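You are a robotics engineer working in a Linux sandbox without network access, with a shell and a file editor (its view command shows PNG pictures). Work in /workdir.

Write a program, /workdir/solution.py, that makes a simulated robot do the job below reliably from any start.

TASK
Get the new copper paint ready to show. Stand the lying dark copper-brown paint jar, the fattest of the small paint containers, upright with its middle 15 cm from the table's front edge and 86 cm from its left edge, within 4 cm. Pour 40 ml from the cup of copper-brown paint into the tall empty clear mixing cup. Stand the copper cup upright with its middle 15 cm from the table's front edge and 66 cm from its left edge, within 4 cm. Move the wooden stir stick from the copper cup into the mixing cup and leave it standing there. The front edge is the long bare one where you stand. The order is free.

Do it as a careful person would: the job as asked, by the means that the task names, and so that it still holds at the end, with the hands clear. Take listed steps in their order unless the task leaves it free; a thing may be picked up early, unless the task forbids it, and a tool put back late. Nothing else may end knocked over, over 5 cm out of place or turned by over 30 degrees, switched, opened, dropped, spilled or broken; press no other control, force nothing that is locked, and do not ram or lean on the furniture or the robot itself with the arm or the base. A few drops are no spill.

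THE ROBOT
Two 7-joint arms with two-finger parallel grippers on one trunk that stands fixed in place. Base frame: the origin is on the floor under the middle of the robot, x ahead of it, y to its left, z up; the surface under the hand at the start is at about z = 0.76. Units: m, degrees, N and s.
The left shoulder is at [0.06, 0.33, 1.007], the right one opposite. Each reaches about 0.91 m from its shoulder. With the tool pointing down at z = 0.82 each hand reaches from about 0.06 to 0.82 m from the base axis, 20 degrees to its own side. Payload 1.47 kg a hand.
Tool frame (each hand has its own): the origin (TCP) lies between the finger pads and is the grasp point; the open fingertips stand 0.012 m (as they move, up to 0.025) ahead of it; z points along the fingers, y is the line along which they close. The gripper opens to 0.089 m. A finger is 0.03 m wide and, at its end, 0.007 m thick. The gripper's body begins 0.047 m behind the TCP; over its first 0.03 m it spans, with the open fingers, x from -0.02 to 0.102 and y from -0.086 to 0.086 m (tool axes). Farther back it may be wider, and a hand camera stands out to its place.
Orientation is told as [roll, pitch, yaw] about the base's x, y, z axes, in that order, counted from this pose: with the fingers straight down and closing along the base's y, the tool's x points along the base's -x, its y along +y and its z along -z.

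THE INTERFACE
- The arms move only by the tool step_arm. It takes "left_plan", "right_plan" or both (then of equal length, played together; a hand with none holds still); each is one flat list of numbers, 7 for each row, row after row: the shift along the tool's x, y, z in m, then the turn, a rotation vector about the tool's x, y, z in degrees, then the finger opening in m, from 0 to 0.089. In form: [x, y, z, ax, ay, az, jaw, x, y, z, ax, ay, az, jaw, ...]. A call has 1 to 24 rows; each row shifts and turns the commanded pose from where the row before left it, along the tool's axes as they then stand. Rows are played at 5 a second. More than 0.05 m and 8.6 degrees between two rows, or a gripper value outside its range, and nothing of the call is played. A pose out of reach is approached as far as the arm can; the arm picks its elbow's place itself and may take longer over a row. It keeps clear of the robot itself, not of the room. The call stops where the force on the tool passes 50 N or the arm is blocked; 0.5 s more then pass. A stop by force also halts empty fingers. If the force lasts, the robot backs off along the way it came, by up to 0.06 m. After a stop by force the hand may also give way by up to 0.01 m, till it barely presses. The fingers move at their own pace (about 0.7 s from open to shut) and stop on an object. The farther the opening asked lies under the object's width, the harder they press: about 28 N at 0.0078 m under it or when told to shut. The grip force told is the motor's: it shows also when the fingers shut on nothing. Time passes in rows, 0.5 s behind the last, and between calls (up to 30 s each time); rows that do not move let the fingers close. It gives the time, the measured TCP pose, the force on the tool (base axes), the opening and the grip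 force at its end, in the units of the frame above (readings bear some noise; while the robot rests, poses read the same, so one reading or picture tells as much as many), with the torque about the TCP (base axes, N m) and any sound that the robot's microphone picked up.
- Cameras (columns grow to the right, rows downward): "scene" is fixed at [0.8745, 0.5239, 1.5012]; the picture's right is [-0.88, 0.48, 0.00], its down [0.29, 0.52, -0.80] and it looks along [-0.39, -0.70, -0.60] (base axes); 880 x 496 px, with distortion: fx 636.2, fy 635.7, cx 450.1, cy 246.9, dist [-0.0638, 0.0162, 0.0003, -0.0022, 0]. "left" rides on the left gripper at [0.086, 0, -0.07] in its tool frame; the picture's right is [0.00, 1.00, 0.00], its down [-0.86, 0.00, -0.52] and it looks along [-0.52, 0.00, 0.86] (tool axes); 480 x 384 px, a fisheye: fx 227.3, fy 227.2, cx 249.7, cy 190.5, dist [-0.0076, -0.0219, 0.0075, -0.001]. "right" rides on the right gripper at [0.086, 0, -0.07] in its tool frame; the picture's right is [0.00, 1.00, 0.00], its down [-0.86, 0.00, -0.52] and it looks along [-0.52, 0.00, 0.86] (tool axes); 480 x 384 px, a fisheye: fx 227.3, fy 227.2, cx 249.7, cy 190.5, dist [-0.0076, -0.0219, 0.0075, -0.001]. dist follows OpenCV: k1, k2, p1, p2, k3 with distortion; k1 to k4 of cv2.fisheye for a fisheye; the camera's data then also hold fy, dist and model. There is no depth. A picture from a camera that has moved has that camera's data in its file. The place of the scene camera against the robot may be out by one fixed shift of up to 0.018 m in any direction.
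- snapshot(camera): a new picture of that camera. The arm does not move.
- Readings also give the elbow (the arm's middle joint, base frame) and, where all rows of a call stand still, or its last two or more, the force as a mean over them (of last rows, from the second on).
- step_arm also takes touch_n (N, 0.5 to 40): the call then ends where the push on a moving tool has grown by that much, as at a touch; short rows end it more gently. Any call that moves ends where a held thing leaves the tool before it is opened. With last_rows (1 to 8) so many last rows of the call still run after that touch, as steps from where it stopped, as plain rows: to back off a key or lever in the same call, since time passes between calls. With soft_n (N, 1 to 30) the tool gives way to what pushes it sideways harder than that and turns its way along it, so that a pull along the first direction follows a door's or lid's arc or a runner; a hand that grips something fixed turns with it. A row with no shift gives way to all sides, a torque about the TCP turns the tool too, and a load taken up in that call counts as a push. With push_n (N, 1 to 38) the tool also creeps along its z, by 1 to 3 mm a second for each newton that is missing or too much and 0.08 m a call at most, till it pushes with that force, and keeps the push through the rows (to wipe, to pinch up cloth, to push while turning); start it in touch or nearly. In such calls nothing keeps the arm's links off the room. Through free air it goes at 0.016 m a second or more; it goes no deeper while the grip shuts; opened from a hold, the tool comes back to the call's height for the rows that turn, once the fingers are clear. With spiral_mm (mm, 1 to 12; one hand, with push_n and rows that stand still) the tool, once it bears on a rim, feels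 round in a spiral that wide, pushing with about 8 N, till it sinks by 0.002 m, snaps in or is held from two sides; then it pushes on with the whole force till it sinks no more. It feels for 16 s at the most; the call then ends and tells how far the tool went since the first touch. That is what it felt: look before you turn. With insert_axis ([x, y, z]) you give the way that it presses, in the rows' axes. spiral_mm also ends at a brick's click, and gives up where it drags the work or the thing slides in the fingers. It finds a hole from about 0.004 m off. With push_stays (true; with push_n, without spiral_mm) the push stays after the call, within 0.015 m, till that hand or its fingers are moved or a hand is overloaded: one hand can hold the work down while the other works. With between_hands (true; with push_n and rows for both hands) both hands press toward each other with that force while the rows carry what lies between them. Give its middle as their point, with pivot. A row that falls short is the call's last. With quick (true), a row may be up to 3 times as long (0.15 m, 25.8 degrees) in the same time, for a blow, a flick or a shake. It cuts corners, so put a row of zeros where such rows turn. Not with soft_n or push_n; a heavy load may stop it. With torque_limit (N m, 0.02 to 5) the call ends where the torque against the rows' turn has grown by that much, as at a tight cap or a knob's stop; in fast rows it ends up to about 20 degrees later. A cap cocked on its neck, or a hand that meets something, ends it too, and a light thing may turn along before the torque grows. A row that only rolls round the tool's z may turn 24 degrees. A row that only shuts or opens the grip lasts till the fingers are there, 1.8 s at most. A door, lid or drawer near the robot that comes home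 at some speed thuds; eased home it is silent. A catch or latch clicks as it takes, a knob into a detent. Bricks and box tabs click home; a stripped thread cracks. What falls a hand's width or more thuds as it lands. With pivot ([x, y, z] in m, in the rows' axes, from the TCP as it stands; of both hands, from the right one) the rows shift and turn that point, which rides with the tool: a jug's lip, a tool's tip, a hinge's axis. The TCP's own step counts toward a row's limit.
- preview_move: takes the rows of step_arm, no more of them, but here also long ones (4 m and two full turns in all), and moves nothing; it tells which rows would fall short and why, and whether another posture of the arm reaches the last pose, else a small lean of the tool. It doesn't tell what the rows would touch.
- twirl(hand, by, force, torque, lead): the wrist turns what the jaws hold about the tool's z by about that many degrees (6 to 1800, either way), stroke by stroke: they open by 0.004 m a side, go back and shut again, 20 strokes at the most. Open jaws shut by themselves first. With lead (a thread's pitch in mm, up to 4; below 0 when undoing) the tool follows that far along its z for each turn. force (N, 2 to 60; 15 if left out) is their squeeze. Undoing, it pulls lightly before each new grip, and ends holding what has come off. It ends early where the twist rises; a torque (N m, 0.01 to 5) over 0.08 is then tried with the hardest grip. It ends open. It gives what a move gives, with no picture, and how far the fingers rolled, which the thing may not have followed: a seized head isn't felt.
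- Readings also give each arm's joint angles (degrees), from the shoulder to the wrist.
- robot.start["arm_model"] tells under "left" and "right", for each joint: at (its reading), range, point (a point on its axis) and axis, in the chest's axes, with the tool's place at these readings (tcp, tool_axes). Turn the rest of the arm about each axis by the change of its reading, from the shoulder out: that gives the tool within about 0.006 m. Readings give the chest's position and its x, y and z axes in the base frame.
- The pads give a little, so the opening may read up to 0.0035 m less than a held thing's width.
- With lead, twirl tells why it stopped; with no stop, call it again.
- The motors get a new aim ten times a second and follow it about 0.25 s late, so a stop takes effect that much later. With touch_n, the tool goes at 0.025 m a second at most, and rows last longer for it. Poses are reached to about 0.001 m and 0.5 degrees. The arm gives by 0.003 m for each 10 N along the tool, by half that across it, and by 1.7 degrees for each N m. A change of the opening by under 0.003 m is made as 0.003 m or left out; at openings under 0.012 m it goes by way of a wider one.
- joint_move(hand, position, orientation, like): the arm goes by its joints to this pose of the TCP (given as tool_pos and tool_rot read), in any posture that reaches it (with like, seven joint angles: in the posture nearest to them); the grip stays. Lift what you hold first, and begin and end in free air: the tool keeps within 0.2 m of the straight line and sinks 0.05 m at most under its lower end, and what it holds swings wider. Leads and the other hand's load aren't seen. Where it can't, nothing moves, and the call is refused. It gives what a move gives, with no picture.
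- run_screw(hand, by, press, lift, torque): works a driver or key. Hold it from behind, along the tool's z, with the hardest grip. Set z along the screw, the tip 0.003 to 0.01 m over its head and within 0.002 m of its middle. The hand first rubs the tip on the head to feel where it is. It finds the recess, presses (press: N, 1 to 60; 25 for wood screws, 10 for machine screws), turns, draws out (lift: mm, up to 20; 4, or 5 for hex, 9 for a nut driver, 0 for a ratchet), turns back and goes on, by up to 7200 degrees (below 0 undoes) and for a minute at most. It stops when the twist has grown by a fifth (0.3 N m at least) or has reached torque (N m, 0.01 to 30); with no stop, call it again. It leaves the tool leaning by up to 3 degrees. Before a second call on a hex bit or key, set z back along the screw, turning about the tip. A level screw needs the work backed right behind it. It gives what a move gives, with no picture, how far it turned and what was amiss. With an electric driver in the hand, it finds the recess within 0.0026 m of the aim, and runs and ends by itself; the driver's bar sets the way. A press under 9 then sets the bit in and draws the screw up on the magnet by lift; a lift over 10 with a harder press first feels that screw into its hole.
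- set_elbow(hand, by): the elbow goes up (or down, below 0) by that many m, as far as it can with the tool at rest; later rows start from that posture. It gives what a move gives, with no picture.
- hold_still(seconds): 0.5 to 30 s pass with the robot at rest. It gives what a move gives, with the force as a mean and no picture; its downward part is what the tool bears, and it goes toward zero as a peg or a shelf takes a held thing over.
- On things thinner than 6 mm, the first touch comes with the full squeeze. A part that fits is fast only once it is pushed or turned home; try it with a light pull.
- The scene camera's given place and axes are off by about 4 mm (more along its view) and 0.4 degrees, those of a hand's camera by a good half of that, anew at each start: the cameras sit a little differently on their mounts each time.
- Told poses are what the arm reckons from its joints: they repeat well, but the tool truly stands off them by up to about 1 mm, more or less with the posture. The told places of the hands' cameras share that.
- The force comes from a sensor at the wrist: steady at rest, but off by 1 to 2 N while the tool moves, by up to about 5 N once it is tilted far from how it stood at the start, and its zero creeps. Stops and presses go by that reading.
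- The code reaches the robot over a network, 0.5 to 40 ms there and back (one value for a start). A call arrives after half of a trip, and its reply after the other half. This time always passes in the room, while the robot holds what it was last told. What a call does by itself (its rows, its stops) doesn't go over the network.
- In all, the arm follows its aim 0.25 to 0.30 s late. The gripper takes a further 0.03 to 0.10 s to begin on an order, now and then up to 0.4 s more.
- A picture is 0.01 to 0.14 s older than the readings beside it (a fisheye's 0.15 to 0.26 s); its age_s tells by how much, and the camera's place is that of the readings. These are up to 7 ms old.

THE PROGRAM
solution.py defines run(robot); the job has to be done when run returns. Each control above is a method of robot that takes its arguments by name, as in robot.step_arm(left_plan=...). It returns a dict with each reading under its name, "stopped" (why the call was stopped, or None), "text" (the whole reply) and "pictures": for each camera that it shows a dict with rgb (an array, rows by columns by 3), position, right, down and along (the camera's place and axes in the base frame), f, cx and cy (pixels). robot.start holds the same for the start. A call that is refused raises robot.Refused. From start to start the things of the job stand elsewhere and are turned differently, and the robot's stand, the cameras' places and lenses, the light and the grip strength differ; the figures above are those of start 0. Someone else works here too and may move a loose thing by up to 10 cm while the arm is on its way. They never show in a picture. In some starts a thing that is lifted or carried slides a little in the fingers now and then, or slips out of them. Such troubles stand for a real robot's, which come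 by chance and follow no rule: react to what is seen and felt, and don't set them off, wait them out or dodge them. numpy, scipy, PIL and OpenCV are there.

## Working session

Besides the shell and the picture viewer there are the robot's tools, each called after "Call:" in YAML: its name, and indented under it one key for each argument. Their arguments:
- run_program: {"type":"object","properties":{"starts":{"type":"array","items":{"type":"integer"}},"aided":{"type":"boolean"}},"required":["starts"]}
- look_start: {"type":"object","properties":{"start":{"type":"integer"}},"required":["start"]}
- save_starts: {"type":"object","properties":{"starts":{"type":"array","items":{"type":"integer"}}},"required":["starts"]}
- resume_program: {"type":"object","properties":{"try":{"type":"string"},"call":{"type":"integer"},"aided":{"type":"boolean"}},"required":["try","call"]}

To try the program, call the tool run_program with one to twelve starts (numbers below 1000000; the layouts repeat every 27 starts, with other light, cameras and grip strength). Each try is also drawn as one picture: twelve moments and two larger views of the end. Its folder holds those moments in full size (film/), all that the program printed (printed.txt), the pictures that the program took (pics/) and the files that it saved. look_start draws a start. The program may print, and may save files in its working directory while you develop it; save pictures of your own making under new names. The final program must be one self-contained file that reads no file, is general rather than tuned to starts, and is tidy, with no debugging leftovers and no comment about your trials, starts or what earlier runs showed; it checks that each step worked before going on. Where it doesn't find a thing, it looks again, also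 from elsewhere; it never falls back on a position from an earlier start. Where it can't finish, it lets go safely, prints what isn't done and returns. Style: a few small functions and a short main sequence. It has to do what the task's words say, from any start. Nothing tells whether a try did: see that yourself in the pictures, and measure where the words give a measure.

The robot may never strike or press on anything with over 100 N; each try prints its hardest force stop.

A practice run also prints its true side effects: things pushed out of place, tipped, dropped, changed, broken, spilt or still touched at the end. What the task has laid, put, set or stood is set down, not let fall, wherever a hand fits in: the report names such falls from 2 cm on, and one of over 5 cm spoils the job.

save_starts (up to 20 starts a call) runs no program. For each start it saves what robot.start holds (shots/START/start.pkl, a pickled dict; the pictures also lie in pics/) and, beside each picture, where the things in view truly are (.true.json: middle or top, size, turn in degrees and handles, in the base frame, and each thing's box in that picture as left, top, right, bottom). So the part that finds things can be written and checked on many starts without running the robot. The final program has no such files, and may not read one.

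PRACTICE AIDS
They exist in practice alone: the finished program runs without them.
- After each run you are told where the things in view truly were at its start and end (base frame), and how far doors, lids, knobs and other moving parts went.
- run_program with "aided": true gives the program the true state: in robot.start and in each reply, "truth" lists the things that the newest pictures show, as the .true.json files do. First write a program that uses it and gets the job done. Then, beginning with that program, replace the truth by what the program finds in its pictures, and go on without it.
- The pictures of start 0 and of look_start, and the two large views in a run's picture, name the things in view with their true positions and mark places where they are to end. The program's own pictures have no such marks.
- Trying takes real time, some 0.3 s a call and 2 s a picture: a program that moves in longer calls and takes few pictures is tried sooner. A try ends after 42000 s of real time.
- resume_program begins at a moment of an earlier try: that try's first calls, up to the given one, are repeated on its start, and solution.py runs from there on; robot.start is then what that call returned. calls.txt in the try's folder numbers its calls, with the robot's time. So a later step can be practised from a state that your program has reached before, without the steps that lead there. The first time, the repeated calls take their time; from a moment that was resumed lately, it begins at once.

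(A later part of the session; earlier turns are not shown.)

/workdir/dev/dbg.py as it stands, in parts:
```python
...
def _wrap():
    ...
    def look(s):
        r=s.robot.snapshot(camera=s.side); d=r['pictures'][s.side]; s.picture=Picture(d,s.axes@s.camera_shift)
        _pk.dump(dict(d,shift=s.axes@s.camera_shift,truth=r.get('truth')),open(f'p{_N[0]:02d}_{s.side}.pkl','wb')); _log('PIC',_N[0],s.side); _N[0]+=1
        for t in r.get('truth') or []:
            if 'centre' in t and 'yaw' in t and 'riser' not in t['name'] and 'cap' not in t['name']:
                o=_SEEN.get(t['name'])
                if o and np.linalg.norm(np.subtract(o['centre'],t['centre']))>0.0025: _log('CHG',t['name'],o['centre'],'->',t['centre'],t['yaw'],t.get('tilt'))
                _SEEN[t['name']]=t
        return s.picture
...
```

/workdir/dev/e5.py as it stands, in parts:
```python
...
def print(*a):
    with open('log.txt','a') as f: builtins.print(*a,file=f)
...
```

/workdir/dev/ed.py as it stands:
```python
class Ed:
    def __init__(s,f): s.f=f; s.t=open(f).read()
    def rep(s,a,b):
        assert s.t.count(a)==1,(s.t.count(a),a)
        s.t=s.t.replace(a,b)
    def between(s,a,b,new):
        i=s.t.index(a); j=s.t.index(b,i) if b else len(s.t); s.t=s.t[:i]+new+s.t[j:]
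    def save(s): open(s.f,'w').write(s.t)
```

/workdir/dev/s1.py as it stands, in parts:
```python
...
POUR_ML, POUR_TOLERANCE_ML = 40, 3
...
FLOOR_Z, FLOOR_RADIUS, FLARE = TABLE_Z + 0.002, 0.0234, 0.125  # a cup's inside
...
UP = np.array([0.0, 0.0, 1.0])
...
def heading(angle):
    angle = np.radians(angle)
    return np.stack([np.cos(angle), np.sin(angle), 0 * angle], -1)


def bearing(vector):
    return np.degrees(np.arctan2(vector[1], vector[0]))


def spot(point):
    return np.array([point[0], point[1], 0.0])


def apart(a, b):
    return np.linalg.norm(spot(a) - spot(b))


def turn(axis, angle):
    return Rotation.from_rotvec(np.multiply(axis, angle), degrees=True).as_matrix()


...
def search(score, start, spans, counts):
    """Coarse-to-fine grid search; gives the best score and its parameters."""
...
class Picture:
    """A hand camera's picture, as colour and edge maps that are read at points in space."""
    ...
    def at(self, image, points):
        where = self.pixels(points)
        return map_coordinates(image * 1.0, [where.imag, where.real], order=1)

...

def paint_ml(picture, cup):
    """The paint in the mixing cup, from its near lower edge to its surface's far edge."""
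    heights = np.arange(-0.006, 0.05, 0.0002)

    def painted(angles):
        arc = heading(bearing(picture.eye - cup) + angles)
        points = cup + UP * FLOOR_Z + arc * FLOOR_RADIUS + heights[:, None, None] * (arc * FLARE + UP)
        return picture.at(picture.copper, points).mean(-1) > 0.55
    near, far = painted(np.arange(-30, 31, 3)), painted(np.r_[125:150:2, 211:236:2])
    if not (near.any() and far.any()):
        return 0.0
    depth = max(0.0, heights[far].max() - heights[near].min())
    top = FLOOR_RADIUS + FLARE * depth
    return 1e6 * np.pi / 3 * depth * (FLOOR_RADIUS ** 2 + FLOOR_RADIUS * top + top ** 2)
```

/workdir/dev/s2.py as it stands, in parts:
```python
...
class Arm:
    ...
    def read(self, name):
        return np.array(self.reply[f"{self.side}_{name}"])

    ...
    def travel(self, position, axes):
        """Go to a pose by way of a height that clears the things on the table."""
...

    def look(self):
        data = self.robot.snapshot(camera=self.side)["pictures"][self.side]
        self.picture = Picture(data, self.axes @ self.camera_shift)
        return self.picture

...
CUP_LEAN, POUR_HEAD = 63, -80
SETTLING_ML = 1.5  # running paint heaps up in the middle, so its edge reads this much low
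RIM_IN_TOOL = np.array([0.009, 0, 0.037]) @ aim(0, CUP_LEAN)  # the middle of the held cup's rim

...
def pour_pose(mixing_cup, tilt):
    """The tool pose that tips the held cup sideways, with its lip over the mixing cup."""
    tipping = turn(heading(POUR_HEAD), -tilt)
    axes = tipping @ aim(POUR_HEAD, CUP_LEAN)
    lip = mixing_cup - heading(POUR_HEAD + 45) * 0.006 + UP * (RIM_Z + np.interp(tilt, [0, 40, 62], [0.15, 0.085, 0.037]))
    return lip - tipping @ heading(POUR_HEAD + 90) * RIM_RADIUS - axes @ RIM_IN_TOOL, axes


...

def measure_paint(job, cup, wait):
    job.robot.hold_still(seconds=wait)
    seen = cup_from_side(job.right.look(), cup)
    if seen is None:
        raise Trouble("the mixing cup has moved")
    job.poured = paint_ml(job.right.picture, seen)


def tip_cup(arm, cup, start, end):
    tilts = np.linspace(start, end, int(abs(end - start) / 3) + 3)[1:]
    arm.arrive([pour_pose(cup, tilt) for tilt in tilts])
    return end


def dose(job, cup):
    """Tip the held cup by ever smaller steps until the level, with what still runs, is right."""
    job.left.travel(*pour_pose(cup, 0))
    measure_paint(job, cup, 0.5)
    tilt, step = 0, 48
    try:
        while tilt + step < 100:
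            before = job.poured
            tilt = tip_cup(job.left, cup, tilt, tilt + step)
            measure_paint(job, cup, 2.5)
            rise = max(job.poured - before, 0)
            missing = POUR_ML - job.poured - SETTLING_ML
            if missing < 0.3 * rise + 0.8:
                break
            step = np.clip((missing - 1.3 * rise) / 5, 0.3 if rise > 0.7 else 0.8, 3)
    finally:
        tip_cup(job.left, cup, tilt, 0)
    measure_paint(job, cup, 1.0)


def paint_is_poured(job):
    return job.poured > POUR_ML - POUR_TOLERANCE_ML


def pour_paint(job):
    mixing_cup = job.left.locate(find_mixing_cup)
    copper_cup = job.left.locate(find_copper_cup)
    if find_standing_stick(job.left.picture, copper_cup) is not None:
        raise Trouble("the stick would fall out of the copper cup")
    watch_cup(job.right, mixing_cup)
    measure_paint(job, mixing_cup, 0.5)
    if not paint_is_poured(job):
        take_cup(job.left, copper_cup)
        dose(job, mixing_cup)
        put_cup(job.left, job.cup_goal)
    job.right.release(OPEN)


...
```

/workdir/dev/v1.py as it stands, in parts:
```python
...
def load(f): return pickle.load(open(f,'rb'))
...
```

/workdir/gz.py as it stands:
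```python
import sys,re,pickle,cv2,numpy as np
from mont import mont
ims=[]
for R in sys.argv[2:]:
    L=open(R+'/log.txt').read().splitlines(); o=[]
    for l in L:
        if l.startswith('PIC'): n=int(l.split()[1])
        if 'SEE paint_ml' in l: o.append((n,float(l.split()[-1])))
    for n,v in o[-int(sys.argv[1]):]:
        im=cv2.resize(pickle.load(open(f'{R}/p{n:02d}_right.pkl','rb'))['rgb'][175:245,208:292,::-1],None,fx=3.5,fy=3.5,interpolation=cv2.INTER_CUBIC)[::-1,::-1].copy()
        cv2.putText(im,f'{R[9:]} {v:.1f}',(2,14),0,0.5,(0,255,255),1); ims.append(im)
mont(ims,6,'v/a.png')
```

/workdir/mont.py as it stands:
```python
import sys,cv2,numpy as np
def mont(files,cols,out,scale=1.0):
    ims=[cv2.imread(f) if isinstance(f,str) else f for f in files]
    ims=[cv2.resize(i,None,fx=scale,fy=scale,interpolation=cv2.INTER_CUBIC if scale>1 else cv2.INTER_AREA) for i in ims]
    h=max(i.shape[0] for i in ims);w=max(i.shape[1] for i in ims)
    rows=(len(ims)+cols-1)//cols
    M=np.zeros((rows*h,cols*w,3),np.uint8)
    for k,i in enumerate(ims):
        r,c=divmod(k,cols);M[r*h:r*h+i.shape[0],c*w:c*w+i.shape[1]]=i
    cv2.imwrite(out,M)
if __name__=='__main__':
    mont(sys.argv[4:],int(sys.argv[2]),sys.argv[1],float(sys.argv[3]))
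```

```bash
cd /workdir; python - <<'E'
import pickle,glob,re,numpy as np
A=[]
for R in sorted(glob.glob('runs/01[123]_*')):
    for l in open(R+'/log.txt'):
        if l.startswith('PIC'): n=l.split()[1:]; d=pickle.load(open(f'{R}/p{int(n[0]):02d}_{n[1]}.pkl','rb'))
        m=re.match(r'SEE (find_corner|find_mixing_cup|find_copper_cup) \[(.*)\]',l)
        if m:
            v=np.array(m.group(2).split(),float); T={t['name']:t for t in d['truth']}
            if m.group(1)=='find_corner': print(R[-7:],d['age_s'],round((v[0]-0.19+0.025)%0.05-0.025,3),end=' | ')
            else:
                t=T.get({'find_mixing_cup':'empty mixing cup','find_copper_cup':'copper paint cup'}[m.group(1)])
                A.append((d['age_s'],np.linalg.norm(v[:2]-t['centre'][:2])*1e3))
A=np.array(A); print()
for lo in np.arange(0.15,0.27,0.02):
    s=A[(A[:,0]>=lo)&(A[:,0]<lo+0.02),1]; print(round(lo,2),len(s),s.mean().round(1) if len(s) else '',s.max(initial=0).round(1))
E
```

```text
_start7 0.198 -0.006 | start11 0.218 -0.01 | start12 0.188 -0.002 | start13 0.194 -0.005 | start14 0.203 -0.005 | start15 0.207 -0.005 | start16 0.168 -0.004 | start17 0.166 -0.005 | start18 0.213 -0.003 | start19 0.226 -0.006 | start20 0.203 -0.007 | start21 0.164 -0.001 | start23 0.251 -0.019 | start24 0.193 -0.005 | start26 0.211 -0.008 | 
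0.15 15 1.7 3.0
0.17 35 2.0 4.6
0.19 34 2.0 8.1
0.21 35 2.3 5.0
0.23 14 2.2 7.1
0.25 7 3.3 8.2
0.27 0  0.0
```

```bash
cd /workdir; cat > dev/g1.py <<'E'
import sys,pickle,glob,re,numpy as np
sys.path.insert(0,'/workdir'); 
exec(open('/workdir/dev/s1.py').read())
G={'012_start11':15,'012_start12':19,'012_start13':29,'012_start14':16,'012_start15':47,'012_start16':14,'012_start17':16,'012_start18':16,'013_start19':41,'013_start20':40,'013_start21':43,'013_start23':41,'013_start24':45,'013_start26':44}
D=[]
for k,g in G.items():
    R='/workdir/runs/'+k; S=[]
    for l in open(R+'/log.txt'):
        if l.startswith('PIC'): n=int(l.split()[1])
        if 'SEE cup_from_side' in l: S.append((n,np.array(re.search(r'\[(.*)\]',l).group(1).split(),float)))
    n,c=S[-1]; d=pickle.load(open(f'{R}/p{n:02d}_right.pkl','rb'))
    t=[t for t in d['truth'] if t['name']=='empty mixing cup'][0]
    D.append((k,g/1.1,Picture(d,d['shift']),c,spot(t['centre']),S))
if __name__=='__main__':
    import matplotlib; matplotlib.use('Agg'); import matplotlib.pyplot as plt
E
python -c "import matplotlib" ; cat > /tmp/a.py <<'E'
__name__='x'
exec(open('/workdir/dev/g1.py').read())
import cv2
from mont import mont
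ims=[]
for k,ml,p,c,tc,S in D:
    to=bearing(p.eye-c); e=(c-tc)@turn(UP,to)
    heights = np.arange(-0.006, 0.05, 0.0002)
    def painted(angles):
        arc = heading(to + angles)
        points = c + UP * FLOOR_Z + arc * FLOOR_RADIUS + heights[:, None, None] * (arc * FLARE + UP)
        return p.at(p.copper, points).mean(-1) > 0.55
    near, far = painted(np.arange(-30, 31, 3)), painted(np.r_[125:150:2, 211:236:2])
    print(k,f'true {ml:.1f} err {paint_ml(p,c)-ml:+.1f} truecup {paint_ml(p,tc)-ml:+.1f} cuperr',(e*1e3).round(1)[:2],'bottom %.1f top %.1f'%(heights[near].min()*1e3,heights[far].max()*1e3),'eye',round(p.eye[2]-FLOOR_Z,3),round(apart(p.eye,c),3))
    if ml>20:
        pts=c+UP*FLOOR_Z+np.arange(0.04,-0.012,-0.00015)[:,None,None]*UP+np.arange(-0.03,0.03,0.00015)[:,None]*heading(to+90)
        im=np.dstack([p.at(p.data['rgb'][...,j],pts) for j in (2,1,0)]); im=np.clip(im*1.5,0,255).astype(np.uint8)
        cv2.putText(im,f'{k[4:]} true {ml:.1f} gauge {paint_ml(p,c):.1f}',(2,14),0,0.5,(0,255,255),1); ims.append(im)
mont(ims,4,'v/a.png')
E
python /tmp/a.py
```

```text
012_start11 true 13.6 err -4.1 truecup -4.1 cuperr [-0.2  0.6] bottom 2.8 top 8.2 eye 0.063 0.2
012_start12 true 17.3 err -2.9 truecup -3.3 cuperr [ 0.2 -0.8] bottom 3.0 top 11.0 eye 0.061 0.196
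012_start13 true 26.4 err -0.0 truecup -0.8 cuperr [-1.5 -1.7] bottom 1.2 top 15.4 eye 0.059 0.189
012_start14 true 14.5 err -3.2 truecup -3.5 cuperr [-1.1  0.4] bottom 2.2 top 8.6 eye 0.06 0.196
012_start15 true 42.7 err -2.4 truecup -2.4 cuperr [-0.1  0.3] bottom 2.6 top 23.6 eye 0.059 0.196
012_start16 true 12.7 err -0.6 truecup -0.6 cuperr [-1.1  2.1] bottom 1.4 top 8.2 eye 0.059 0.193
012_start17 true 14.5 err -2.0 truecup -2.0 cuperr [0.2 1.2] bottom 1.8 top 8.8 eye 0.056 0.193
012_start18 true 14.5 err -1.7 truecup -2.0 cuperr [-1.1 -1.6] bottom 2.6 top 9.8 eye 0.058 0.196
013_start19 true 37.3 err +0.9 truecup +0.5 cuperr [-1.3  1.5] bottom 0.4 top 20.4 eye 0.059 0.195
013_start20 true 36.4 err +1.4 truecup +1.4 cuperr [-0.1  1. ] bottom 0.4 top 20.2 eye 0.061 0.195
013_start21 true 39.1 err -0.0 truecup -0.0 cuperr [-0.1  0.8] bottom 2.0 top 22.4 eye 0.061 0.196
013_start23 true 37.3 err +1.4 truecup +0.9 cuperr [-1.5  2.3] bottom 0.6 top 20.8 eye 0.061 0.196
013_start24 true 40.9 err -1.9 truecup -2.7 cuperr [-1.4 -1. ] bottom 1.0 top 21.4 eye 0.059 0.194
013_start26 true 40.0 err -2.6 truecup -3.1 cuperr [-0.5 -0.9] bottom 1.6 top 21.2 eye 0.06 0.2Traceback (most recent call last):
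  File "<string>", line 1, in <module>
    import matplotlib
ModuleNotFoundError: No module named 'matplotlib'
```

View /workdir/v/a.png

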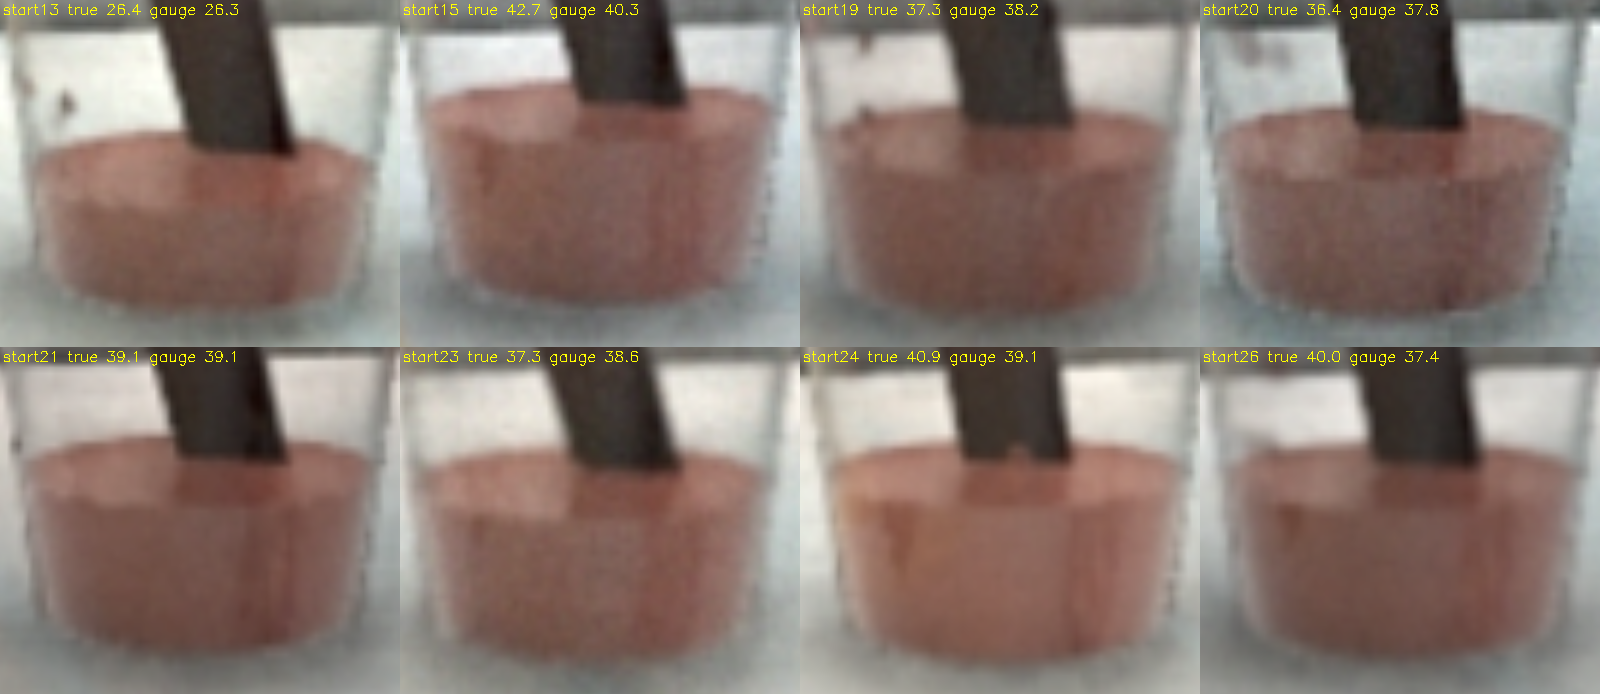

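```bash
cd /workdir; cat > /tmp/a.py <<'E'
__name__='x'
exec(open('/workdir/dev/g1.py').read())
heights = np.arange(-0.006, 0.05, 0.0001)
def vol(depth):
    top = FLOOR_RADIUS + FLARE * depth
    return 1e6 * np.pi / 3 * depth * (FLOOR_RADIUS ** 2 + FLOOR_RADIUS * top + top ** 2)
def edge(p,c,angles,way,img,mode):
    arc = heading(bearing(p.eye-c) + angles)
    points = c + UP * FLOOR_Z + arc * FLOOR_RADIUS + heights[:, None, None] * (arc * FLARE + UP)
    pt=heights[p.at(p.copper, points).mean(-1) > 0.55]
    if not len(pt): return np.nan
    rough=pt.max() if way>0 else pt.min()
    if img is None: return rough
    prof=(np.mean if mode%2 else np.median)(p.at(img,points),-1)
    g=way*gaussian_filter(prof,6,order=1)*(abs(heights-rough)<0.0025)
    if mode<2: return heights[g.argmax()]
    g=np.maximum(g,0)**2; return (g@heights)/g.sum()
def maps(p):
    rgb = gaussian_filter(p.data["rgb"].astype(float), (0.6, 0.6, 0))
    ahead = rgb[20:200, 100:380].reshape(-1, 3); white = np.median(ahead[ahead[:, 1] >= np.median(ahead[:, 1])], 0); n=rgb/white+0.03
    return {'thr':None,'light':p.light,'log':np.log(p.light),'red':-np.log(n[...,0]/n[...,1]),'rlin':n[...,1]-n[...,0]}
ML=np.array([d[1] for d in D]); M=[maps(d[2]) for d in D]
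res=[]
for mode in (0,1,3):
  for a in M[0]:
    B=np.array([edge(d[2],d[3],np.arange(-30,31,3),-1,m[a],mode) for d,m in zip(D,M)])
    for b in M[0]:
        T=np.array([edge(d[2],d[3],np.r_[125:150:2, 211:236:2],1,m[b],mode) for d,m in zip(D,M)])
        for w in (1,0.5):
            e=vol(T-w*B)-ML; res.append((round(e.std(),2),mode,a,b,w,e[ML>30].mean().round(1),e[ML>30].std().round(2),e.round(1).tolist()))
for r in sorted(res)[:12]: print(*r)
for r in sorted(res):
    if r[2]==r[3] and r[4]==1 and r[1]==1: print(*r)
E
python /tmp/a.py
```

```text
0.6 1 log red 1 -0.7 0.62 [-1.9, -1.0, -1.4, -1.1, -1.1, -1.0, -1.7, -0.4, -0.5, -1.7, -0.9, -0.1, 0.3, -1.2]
0.66 1 light red 1 -0.4 0.67 [-1.5, -0.3, -1.2, -0.6, -0.7, -0.4, -1.1, 0.4, -0.1, -1.5, -0.5, 0.3, 0.7, -0.7]
0.69 1 log light 1 0.2 0.63 [-1.3, 0.3, -0.2, -0.2, -0.3, 0.1, -0.6, 1.1, 0.7, -0.7, -0.0, 0.9, 1.1, -0.1]
0.69 1 log red 0.5 0.4 0.7 [-0.4, 0.8, 0.1, -0.2, 1.1, 0.2, -0.7, 1.3, -0.1, -0.8, 1.3, 0.6, 0.6, -0.1]
0.69 3 log red 0.5 0.8 0.61 [-0.4, 0.9, 0.8, -0.1, 1.5, 0.8, -0.4, 1.6, 0.6, -0.0, 1.8, 1.1, 0.8, 0.2]
0.71 3 light red 0.5 1.0 0.6 [-0.4, 1.1, 0.9, 0.0, 1.6, 1.0, -0.3, 1.8, 0.8, 0.2, 2.0, 1.2, 1.0, 0.3]
0.71 3 log red 1 -0.1 0.57 [-2.0, -1.0, -0.4, -1.1, -0.7, -0.2, -1.3, -0.1, 0.5, -0.7, -0.1, 0.5, 0.5, -0.8]
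0.72 1 light red 0.5 0.6 0.72 [-0.2, 1.2, 0.2, 0.1, 1.4, 0.5, -0.5, 1.7, 0.1, -0.7, 1.6, 0.8, 0.8, 0.1]
0.74 1 light thr 0.5 1.4 0.78 [-0.2, 1.3, 1.2, 0.5, 1.4, 1.3, 0.7, 1.9, 1.6, 1.6, 2.2, 2.3, 0.4, 0.1]
0.74 1 log rlin 1 -0.2 0.67 [-1.7, -0.5, -0.8, -1.7, -0.3, -0.4, -1.3, -0.0, -0.1, -1.3, -0.5, 0.5, 0.9, -0.5]
0.74 1 log thr 0.5 1.2 0.78 [-0.4, 1.0, 1.1, 0.2, 1.1, 1.0, 0.4, 1.5, 1.4, 1.5, 2.0, 2.1, 0.2, -0.1]
0.74 3 log light 0.5 1.8 0.66 [0.4, 2.1, 1.8, 1.3, 2.3, 1.8, 0.7, 2.9, 1.8, 0.6, 2.8, 2.1, 1.6, 1.4]
0.77 1 light light 1 0.6 0.68 [-1.0, 1.1, -0.0, 0.4, 0.2, 0.7, -0.0, 1.9, 1.1, -0.5, 0.4, 1.4, 1.6, 0.3]
0.81 1 red red 1 -1.7 0.45 [-3.5, -2.4, -1.6, -3.0, -2.0, -1.5, -3.7, -1.5, -1.4, -2.3, -1.7, -1.2, -1.0, -2.0]
0.89 1 log log 1 -0.2 0.61 [-1.3, -0.3, -0.6, 2.1, -0.7, -0.2, -0.9, 0.9, 0.1, -1.1, -0.5, 0.5, 0.7, -0.5]
1.21 1 rlin rlin 1 -0.7 0.51 [-3.3, -1.4, -0.6, -3.7, -0.7, -0.4, -3.5, -0.7, -0.7, -1.5, -0.9, -0.1, 0.1, -1.2]
1.75 1 thr thr 1 -0.2 1.63 [-3.9, -2.9, 0.4, -2.8, -2.0, -0.2, -2.0, -1.7, 1.1, 1.8, 0.2, 1.6, -1.6, -2.2]
```

```bash
cd /workdir; python - <<'E'
import sys; sys.path.insert(0,'dev')
from ed import Ed
e=Ed('dev/s1.py')
e.between('def paint_ml',None,'''def paint_ml(picture, cup):
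    """The paint in the mixing cup, from its near lower edge to its surface's far edge."""
    def edge(angles, heights):
        """The steepest step in brightness near the last of these heights that shows paint."""
        arc = heading(bearing(picture.eye - cup) + angles)
        points = cup + UP * FLOOR_Z + arc * FLOOR_RADIUS + heights[:, None, None] * (arc * FLARE + UP)
        painted = heights[picture.at(picture.copper, points).mean(-1) > 0.55]
        steps = gaussian_filter(picture.at(picture.light, points).mean(-1), 6, order=1)
        return heights[np.argmax(steps + (abs(heights - painted[-1]) < 0.0025))] if len(painted) else np.nan
    upward = np.arange(-0.006, 0.05, 0.0001)
    depth = np.fmax(0, edge(np.r_[125:150:2, 211:236:2], upward) - edge(np.r_[-30:31:3], upward[::-1]))
    top = FLOOR_RADIUS + FLARE * depth
    return 1e6 * np.pi / 3 * depth * (FLOOR_RADIUS ** 2 + FLOOR_RADIUS * top + top ** 2)
''')
e.save()
e=Ed('dev/s2.py')
e.rep('''    def look(self):
''','''    def look(self):
        self.robot.hold_still(seconds=0.5)  # a picture is older than the pose that comes with it
''')
e.save()
e=Ed('dev/dbg.py')
e.rep("        r=s.robot.snapshot(","        s.robot.hold_still(seconds=0.5); r=s.robot.snapshot(")
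e.save()
E
cat > /tmp/a.py <<'E'
__name__='x'
exec(open('/workdir/dev/g1.py').read())
for k,ml,p,c,tc,S in D:
    tl=[float(l.split()[-1]) for l in open(f'runs/{k}/log.txt') if 'SEE tip_cup' in l]
    o=[]
    for (n,c),t in zip(S[2:],tl):
        d=pickle.load(open(f'runs/{k}/p{n:02d}_right.pkl','rb')); o.append(f'@{t:.1f} {paint_ml(Picture(d,d["shift"]),c):.1f}')
    print(k[4:],' '.join(o[2:]),f'TRUE {ml:.1f}')
E
python /tmp/a.py; python gz.py 9 runs/013_start2[06] 
```

```text
start11 @52.2 0.0 @54.3 0.0 @56.4 0.0 @58.5 11.8 @0.0 12.7 TRUE 13.6
start12 @52.2 0.0 @54.3 0.0 @56.4 0.0 @58.5 0.0 @60.6 0.0 @62.7 0.0 @64.8 14.5 @0.0 18.3 TRUE 17.3
start13 @54.0 0.0 @57.0 0.0 @60.0 0.0 @63.0 0.0 @66.0 18.3 @66.3 22.2 @66.6 25.3 @0.0 26.3 TRUE 26.4
start14 @52.2 0.0 @54.3 0.0 @56.4 0.0 @58.5 0.0 @60.6 14.2 @0.0 14.9 TRUE 14.5
start15 @54.0 0.0 @57.0 0.0 @60.0 16.0 @62.0 24.5 @63.1 30.1 @64.2 34.7 @64.5 38.4 @64.8 42.5 @0.0 42.9 TRUE 42.7
start16 @52.2 0.0 @54.3 0.0 @56.4 0.0 @58.5 4.4 @59.0 11.0 @0.0 13.4 TRUE 12.7
start17 @52.2 0.0 @54.3 0.0 @56.4 0.0 @58.5 10.1 @58.8 13.8 @0.0 14.5 TRUE 14.5
start18 @52.2 0.0 @54.3 0.0 @56.4 0.0 @58.5 0.0 @60.6 0.0 @62.7 0.0 @64.8 14.7 @0.0 16.4 TRUE 14.5
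start19 @54.0 0.0 @57.0 0.0 @60.0 0.0 @63.0 4.4 @66.0 20.1 @66.6 23.8 @68.5 29.9 @68.8 34.2 @69.1 38.0 @0.0 38.4 TRUE 37.3
start20 @54.0 0.0 @57.0 0.0 @60.0 0.0 @63.0 11.0 @66.0 19.3 @66.5 24.3 @68.0 29.7 @68.3 34.5 @0.0 35.9 TRUE 36.4
start21 @54.0 0.0 @57.0 0.0 @60.0 0.0 @63.0 0.0 @66.0 15.1 @67.6 22.2 @69.5 28.3 @70.1 32.8 @70.4 37.6 @70.7 38.8 @0.0 39.5 TRUE 39.1
start23 @54.0 0.0 @57.0 0.0 @60.0 0.0 @63.0 14.7 @65.0 22.6 @66.1 28.7 @66.7 32.8 @67.0 36.3 @67.3 39.1 @0.0 38.6 TRUE 37.3
start24 @54.0 0.0 @57.0 0.0 @60.0 13.1 @63.0 22.4 @64.5 30.8 @64.8 34.7 @65.3 39.1 @65.6 41.6 @0.0 42.5 TRUE 40.9
start26 @54.0 0.0 @57.0 0.0 @60.0 0.0 @63.0 0.0 @66.0 13.2 @69.0 23.4 @69.9 28.7 @70.9 33.4 @71.3 36.1 @71.8 40.3 @0.0 40.3 TRUE 40.0
```

View /workdir/v/a.png

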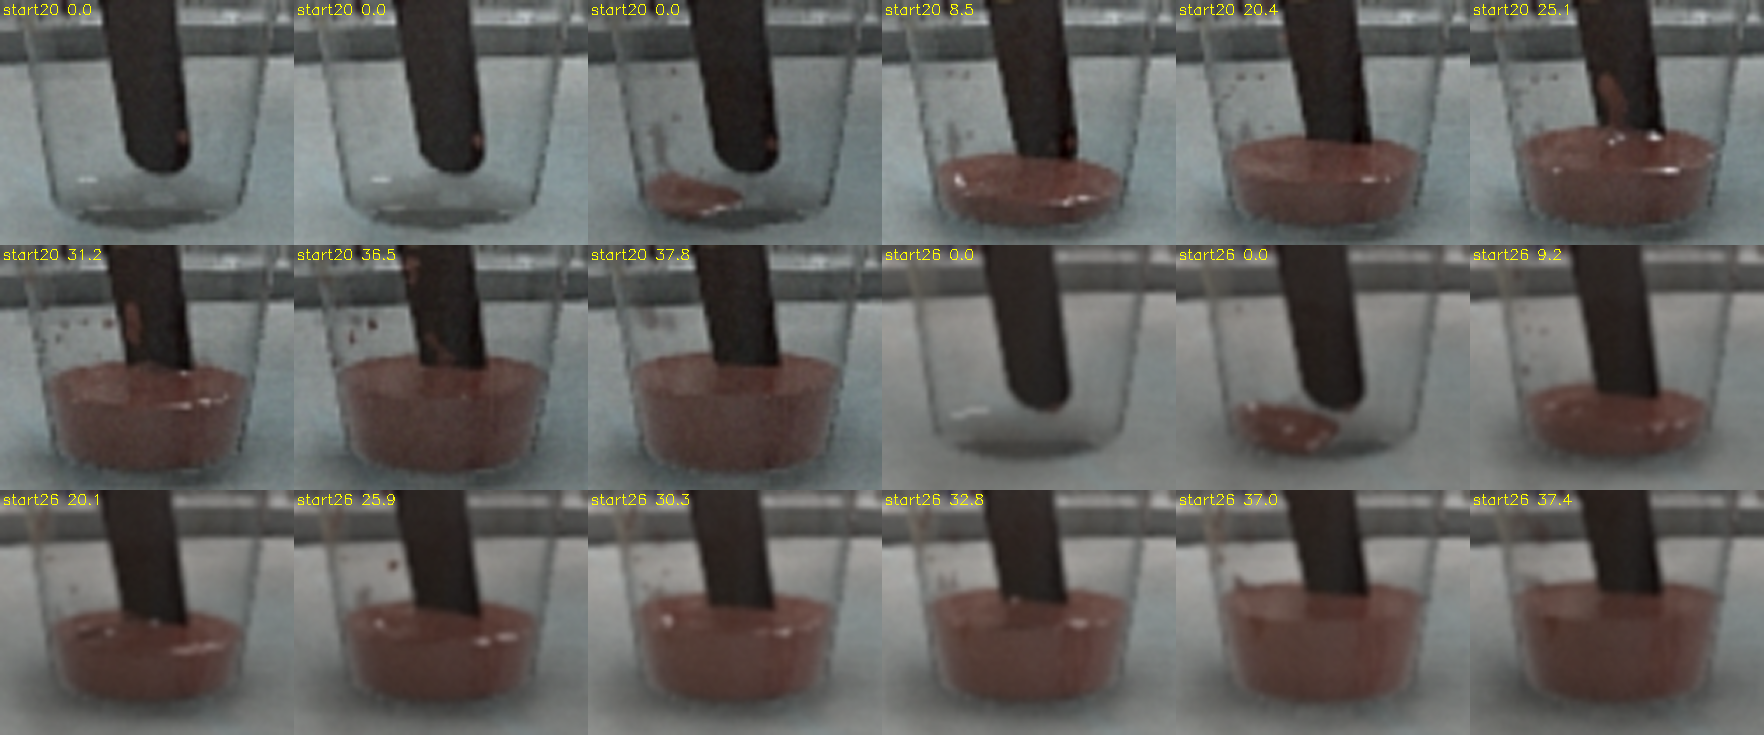

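```bash
cd /workdir; python - <<'E'
import sys; sys.path.insert(0,'dev')
from ed import Ed
e=Ed('dev/s2.py')
e.rep("SETTLING_ML = 1.5  # running paint heaps up in the middle, so its edge reads this much low\n","")
e.rep('''def measure_paint(job, cup, wait):
    job.robot.hold_still(seconds=wait)
''','''def measure_paint(job, cup):
''')
e.between('def dose','def paint_is_poured','''def dose(job, cup):
    """Tip the held cup by ever smaller and shorter steps until the level is right."""
    job.left.travel(*pour_pose(cup, 0))
    measure_paint(job, cup)
    tilt, step = 0, 48
    try:
        while job.poured < POUR_ML - 1 and tilt + step < 100:
            before = job.poured
            tilt = tip_cup(job.left, cup, tilt, tilt + step)
            job.robot.hold_still(seconds=float(np.clip((POUR_ML - before) / 8, 0.5, 2)))
            measure_paint(job, cup)
            rise = max(job.poured - before, 0)
            step = np.clip((POUR_ML - job.poured - 1.3 * rise) / 5, 0.3 if rise > 0.7 else 0.8, 3)
    finally:
        tip_cup(job.left, cup, tilt, 0)
    measure_paint(job, cup)


''')
e.rep("measure_paint(job, mixing_cup, 0.5)","measure_paint(job, mixing_cup)")
e.save()
E
cat dev/s1.py dev/s2.py dev/dbg.py > solution.py; python -c "import solution"
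```

```text
(no output)
```

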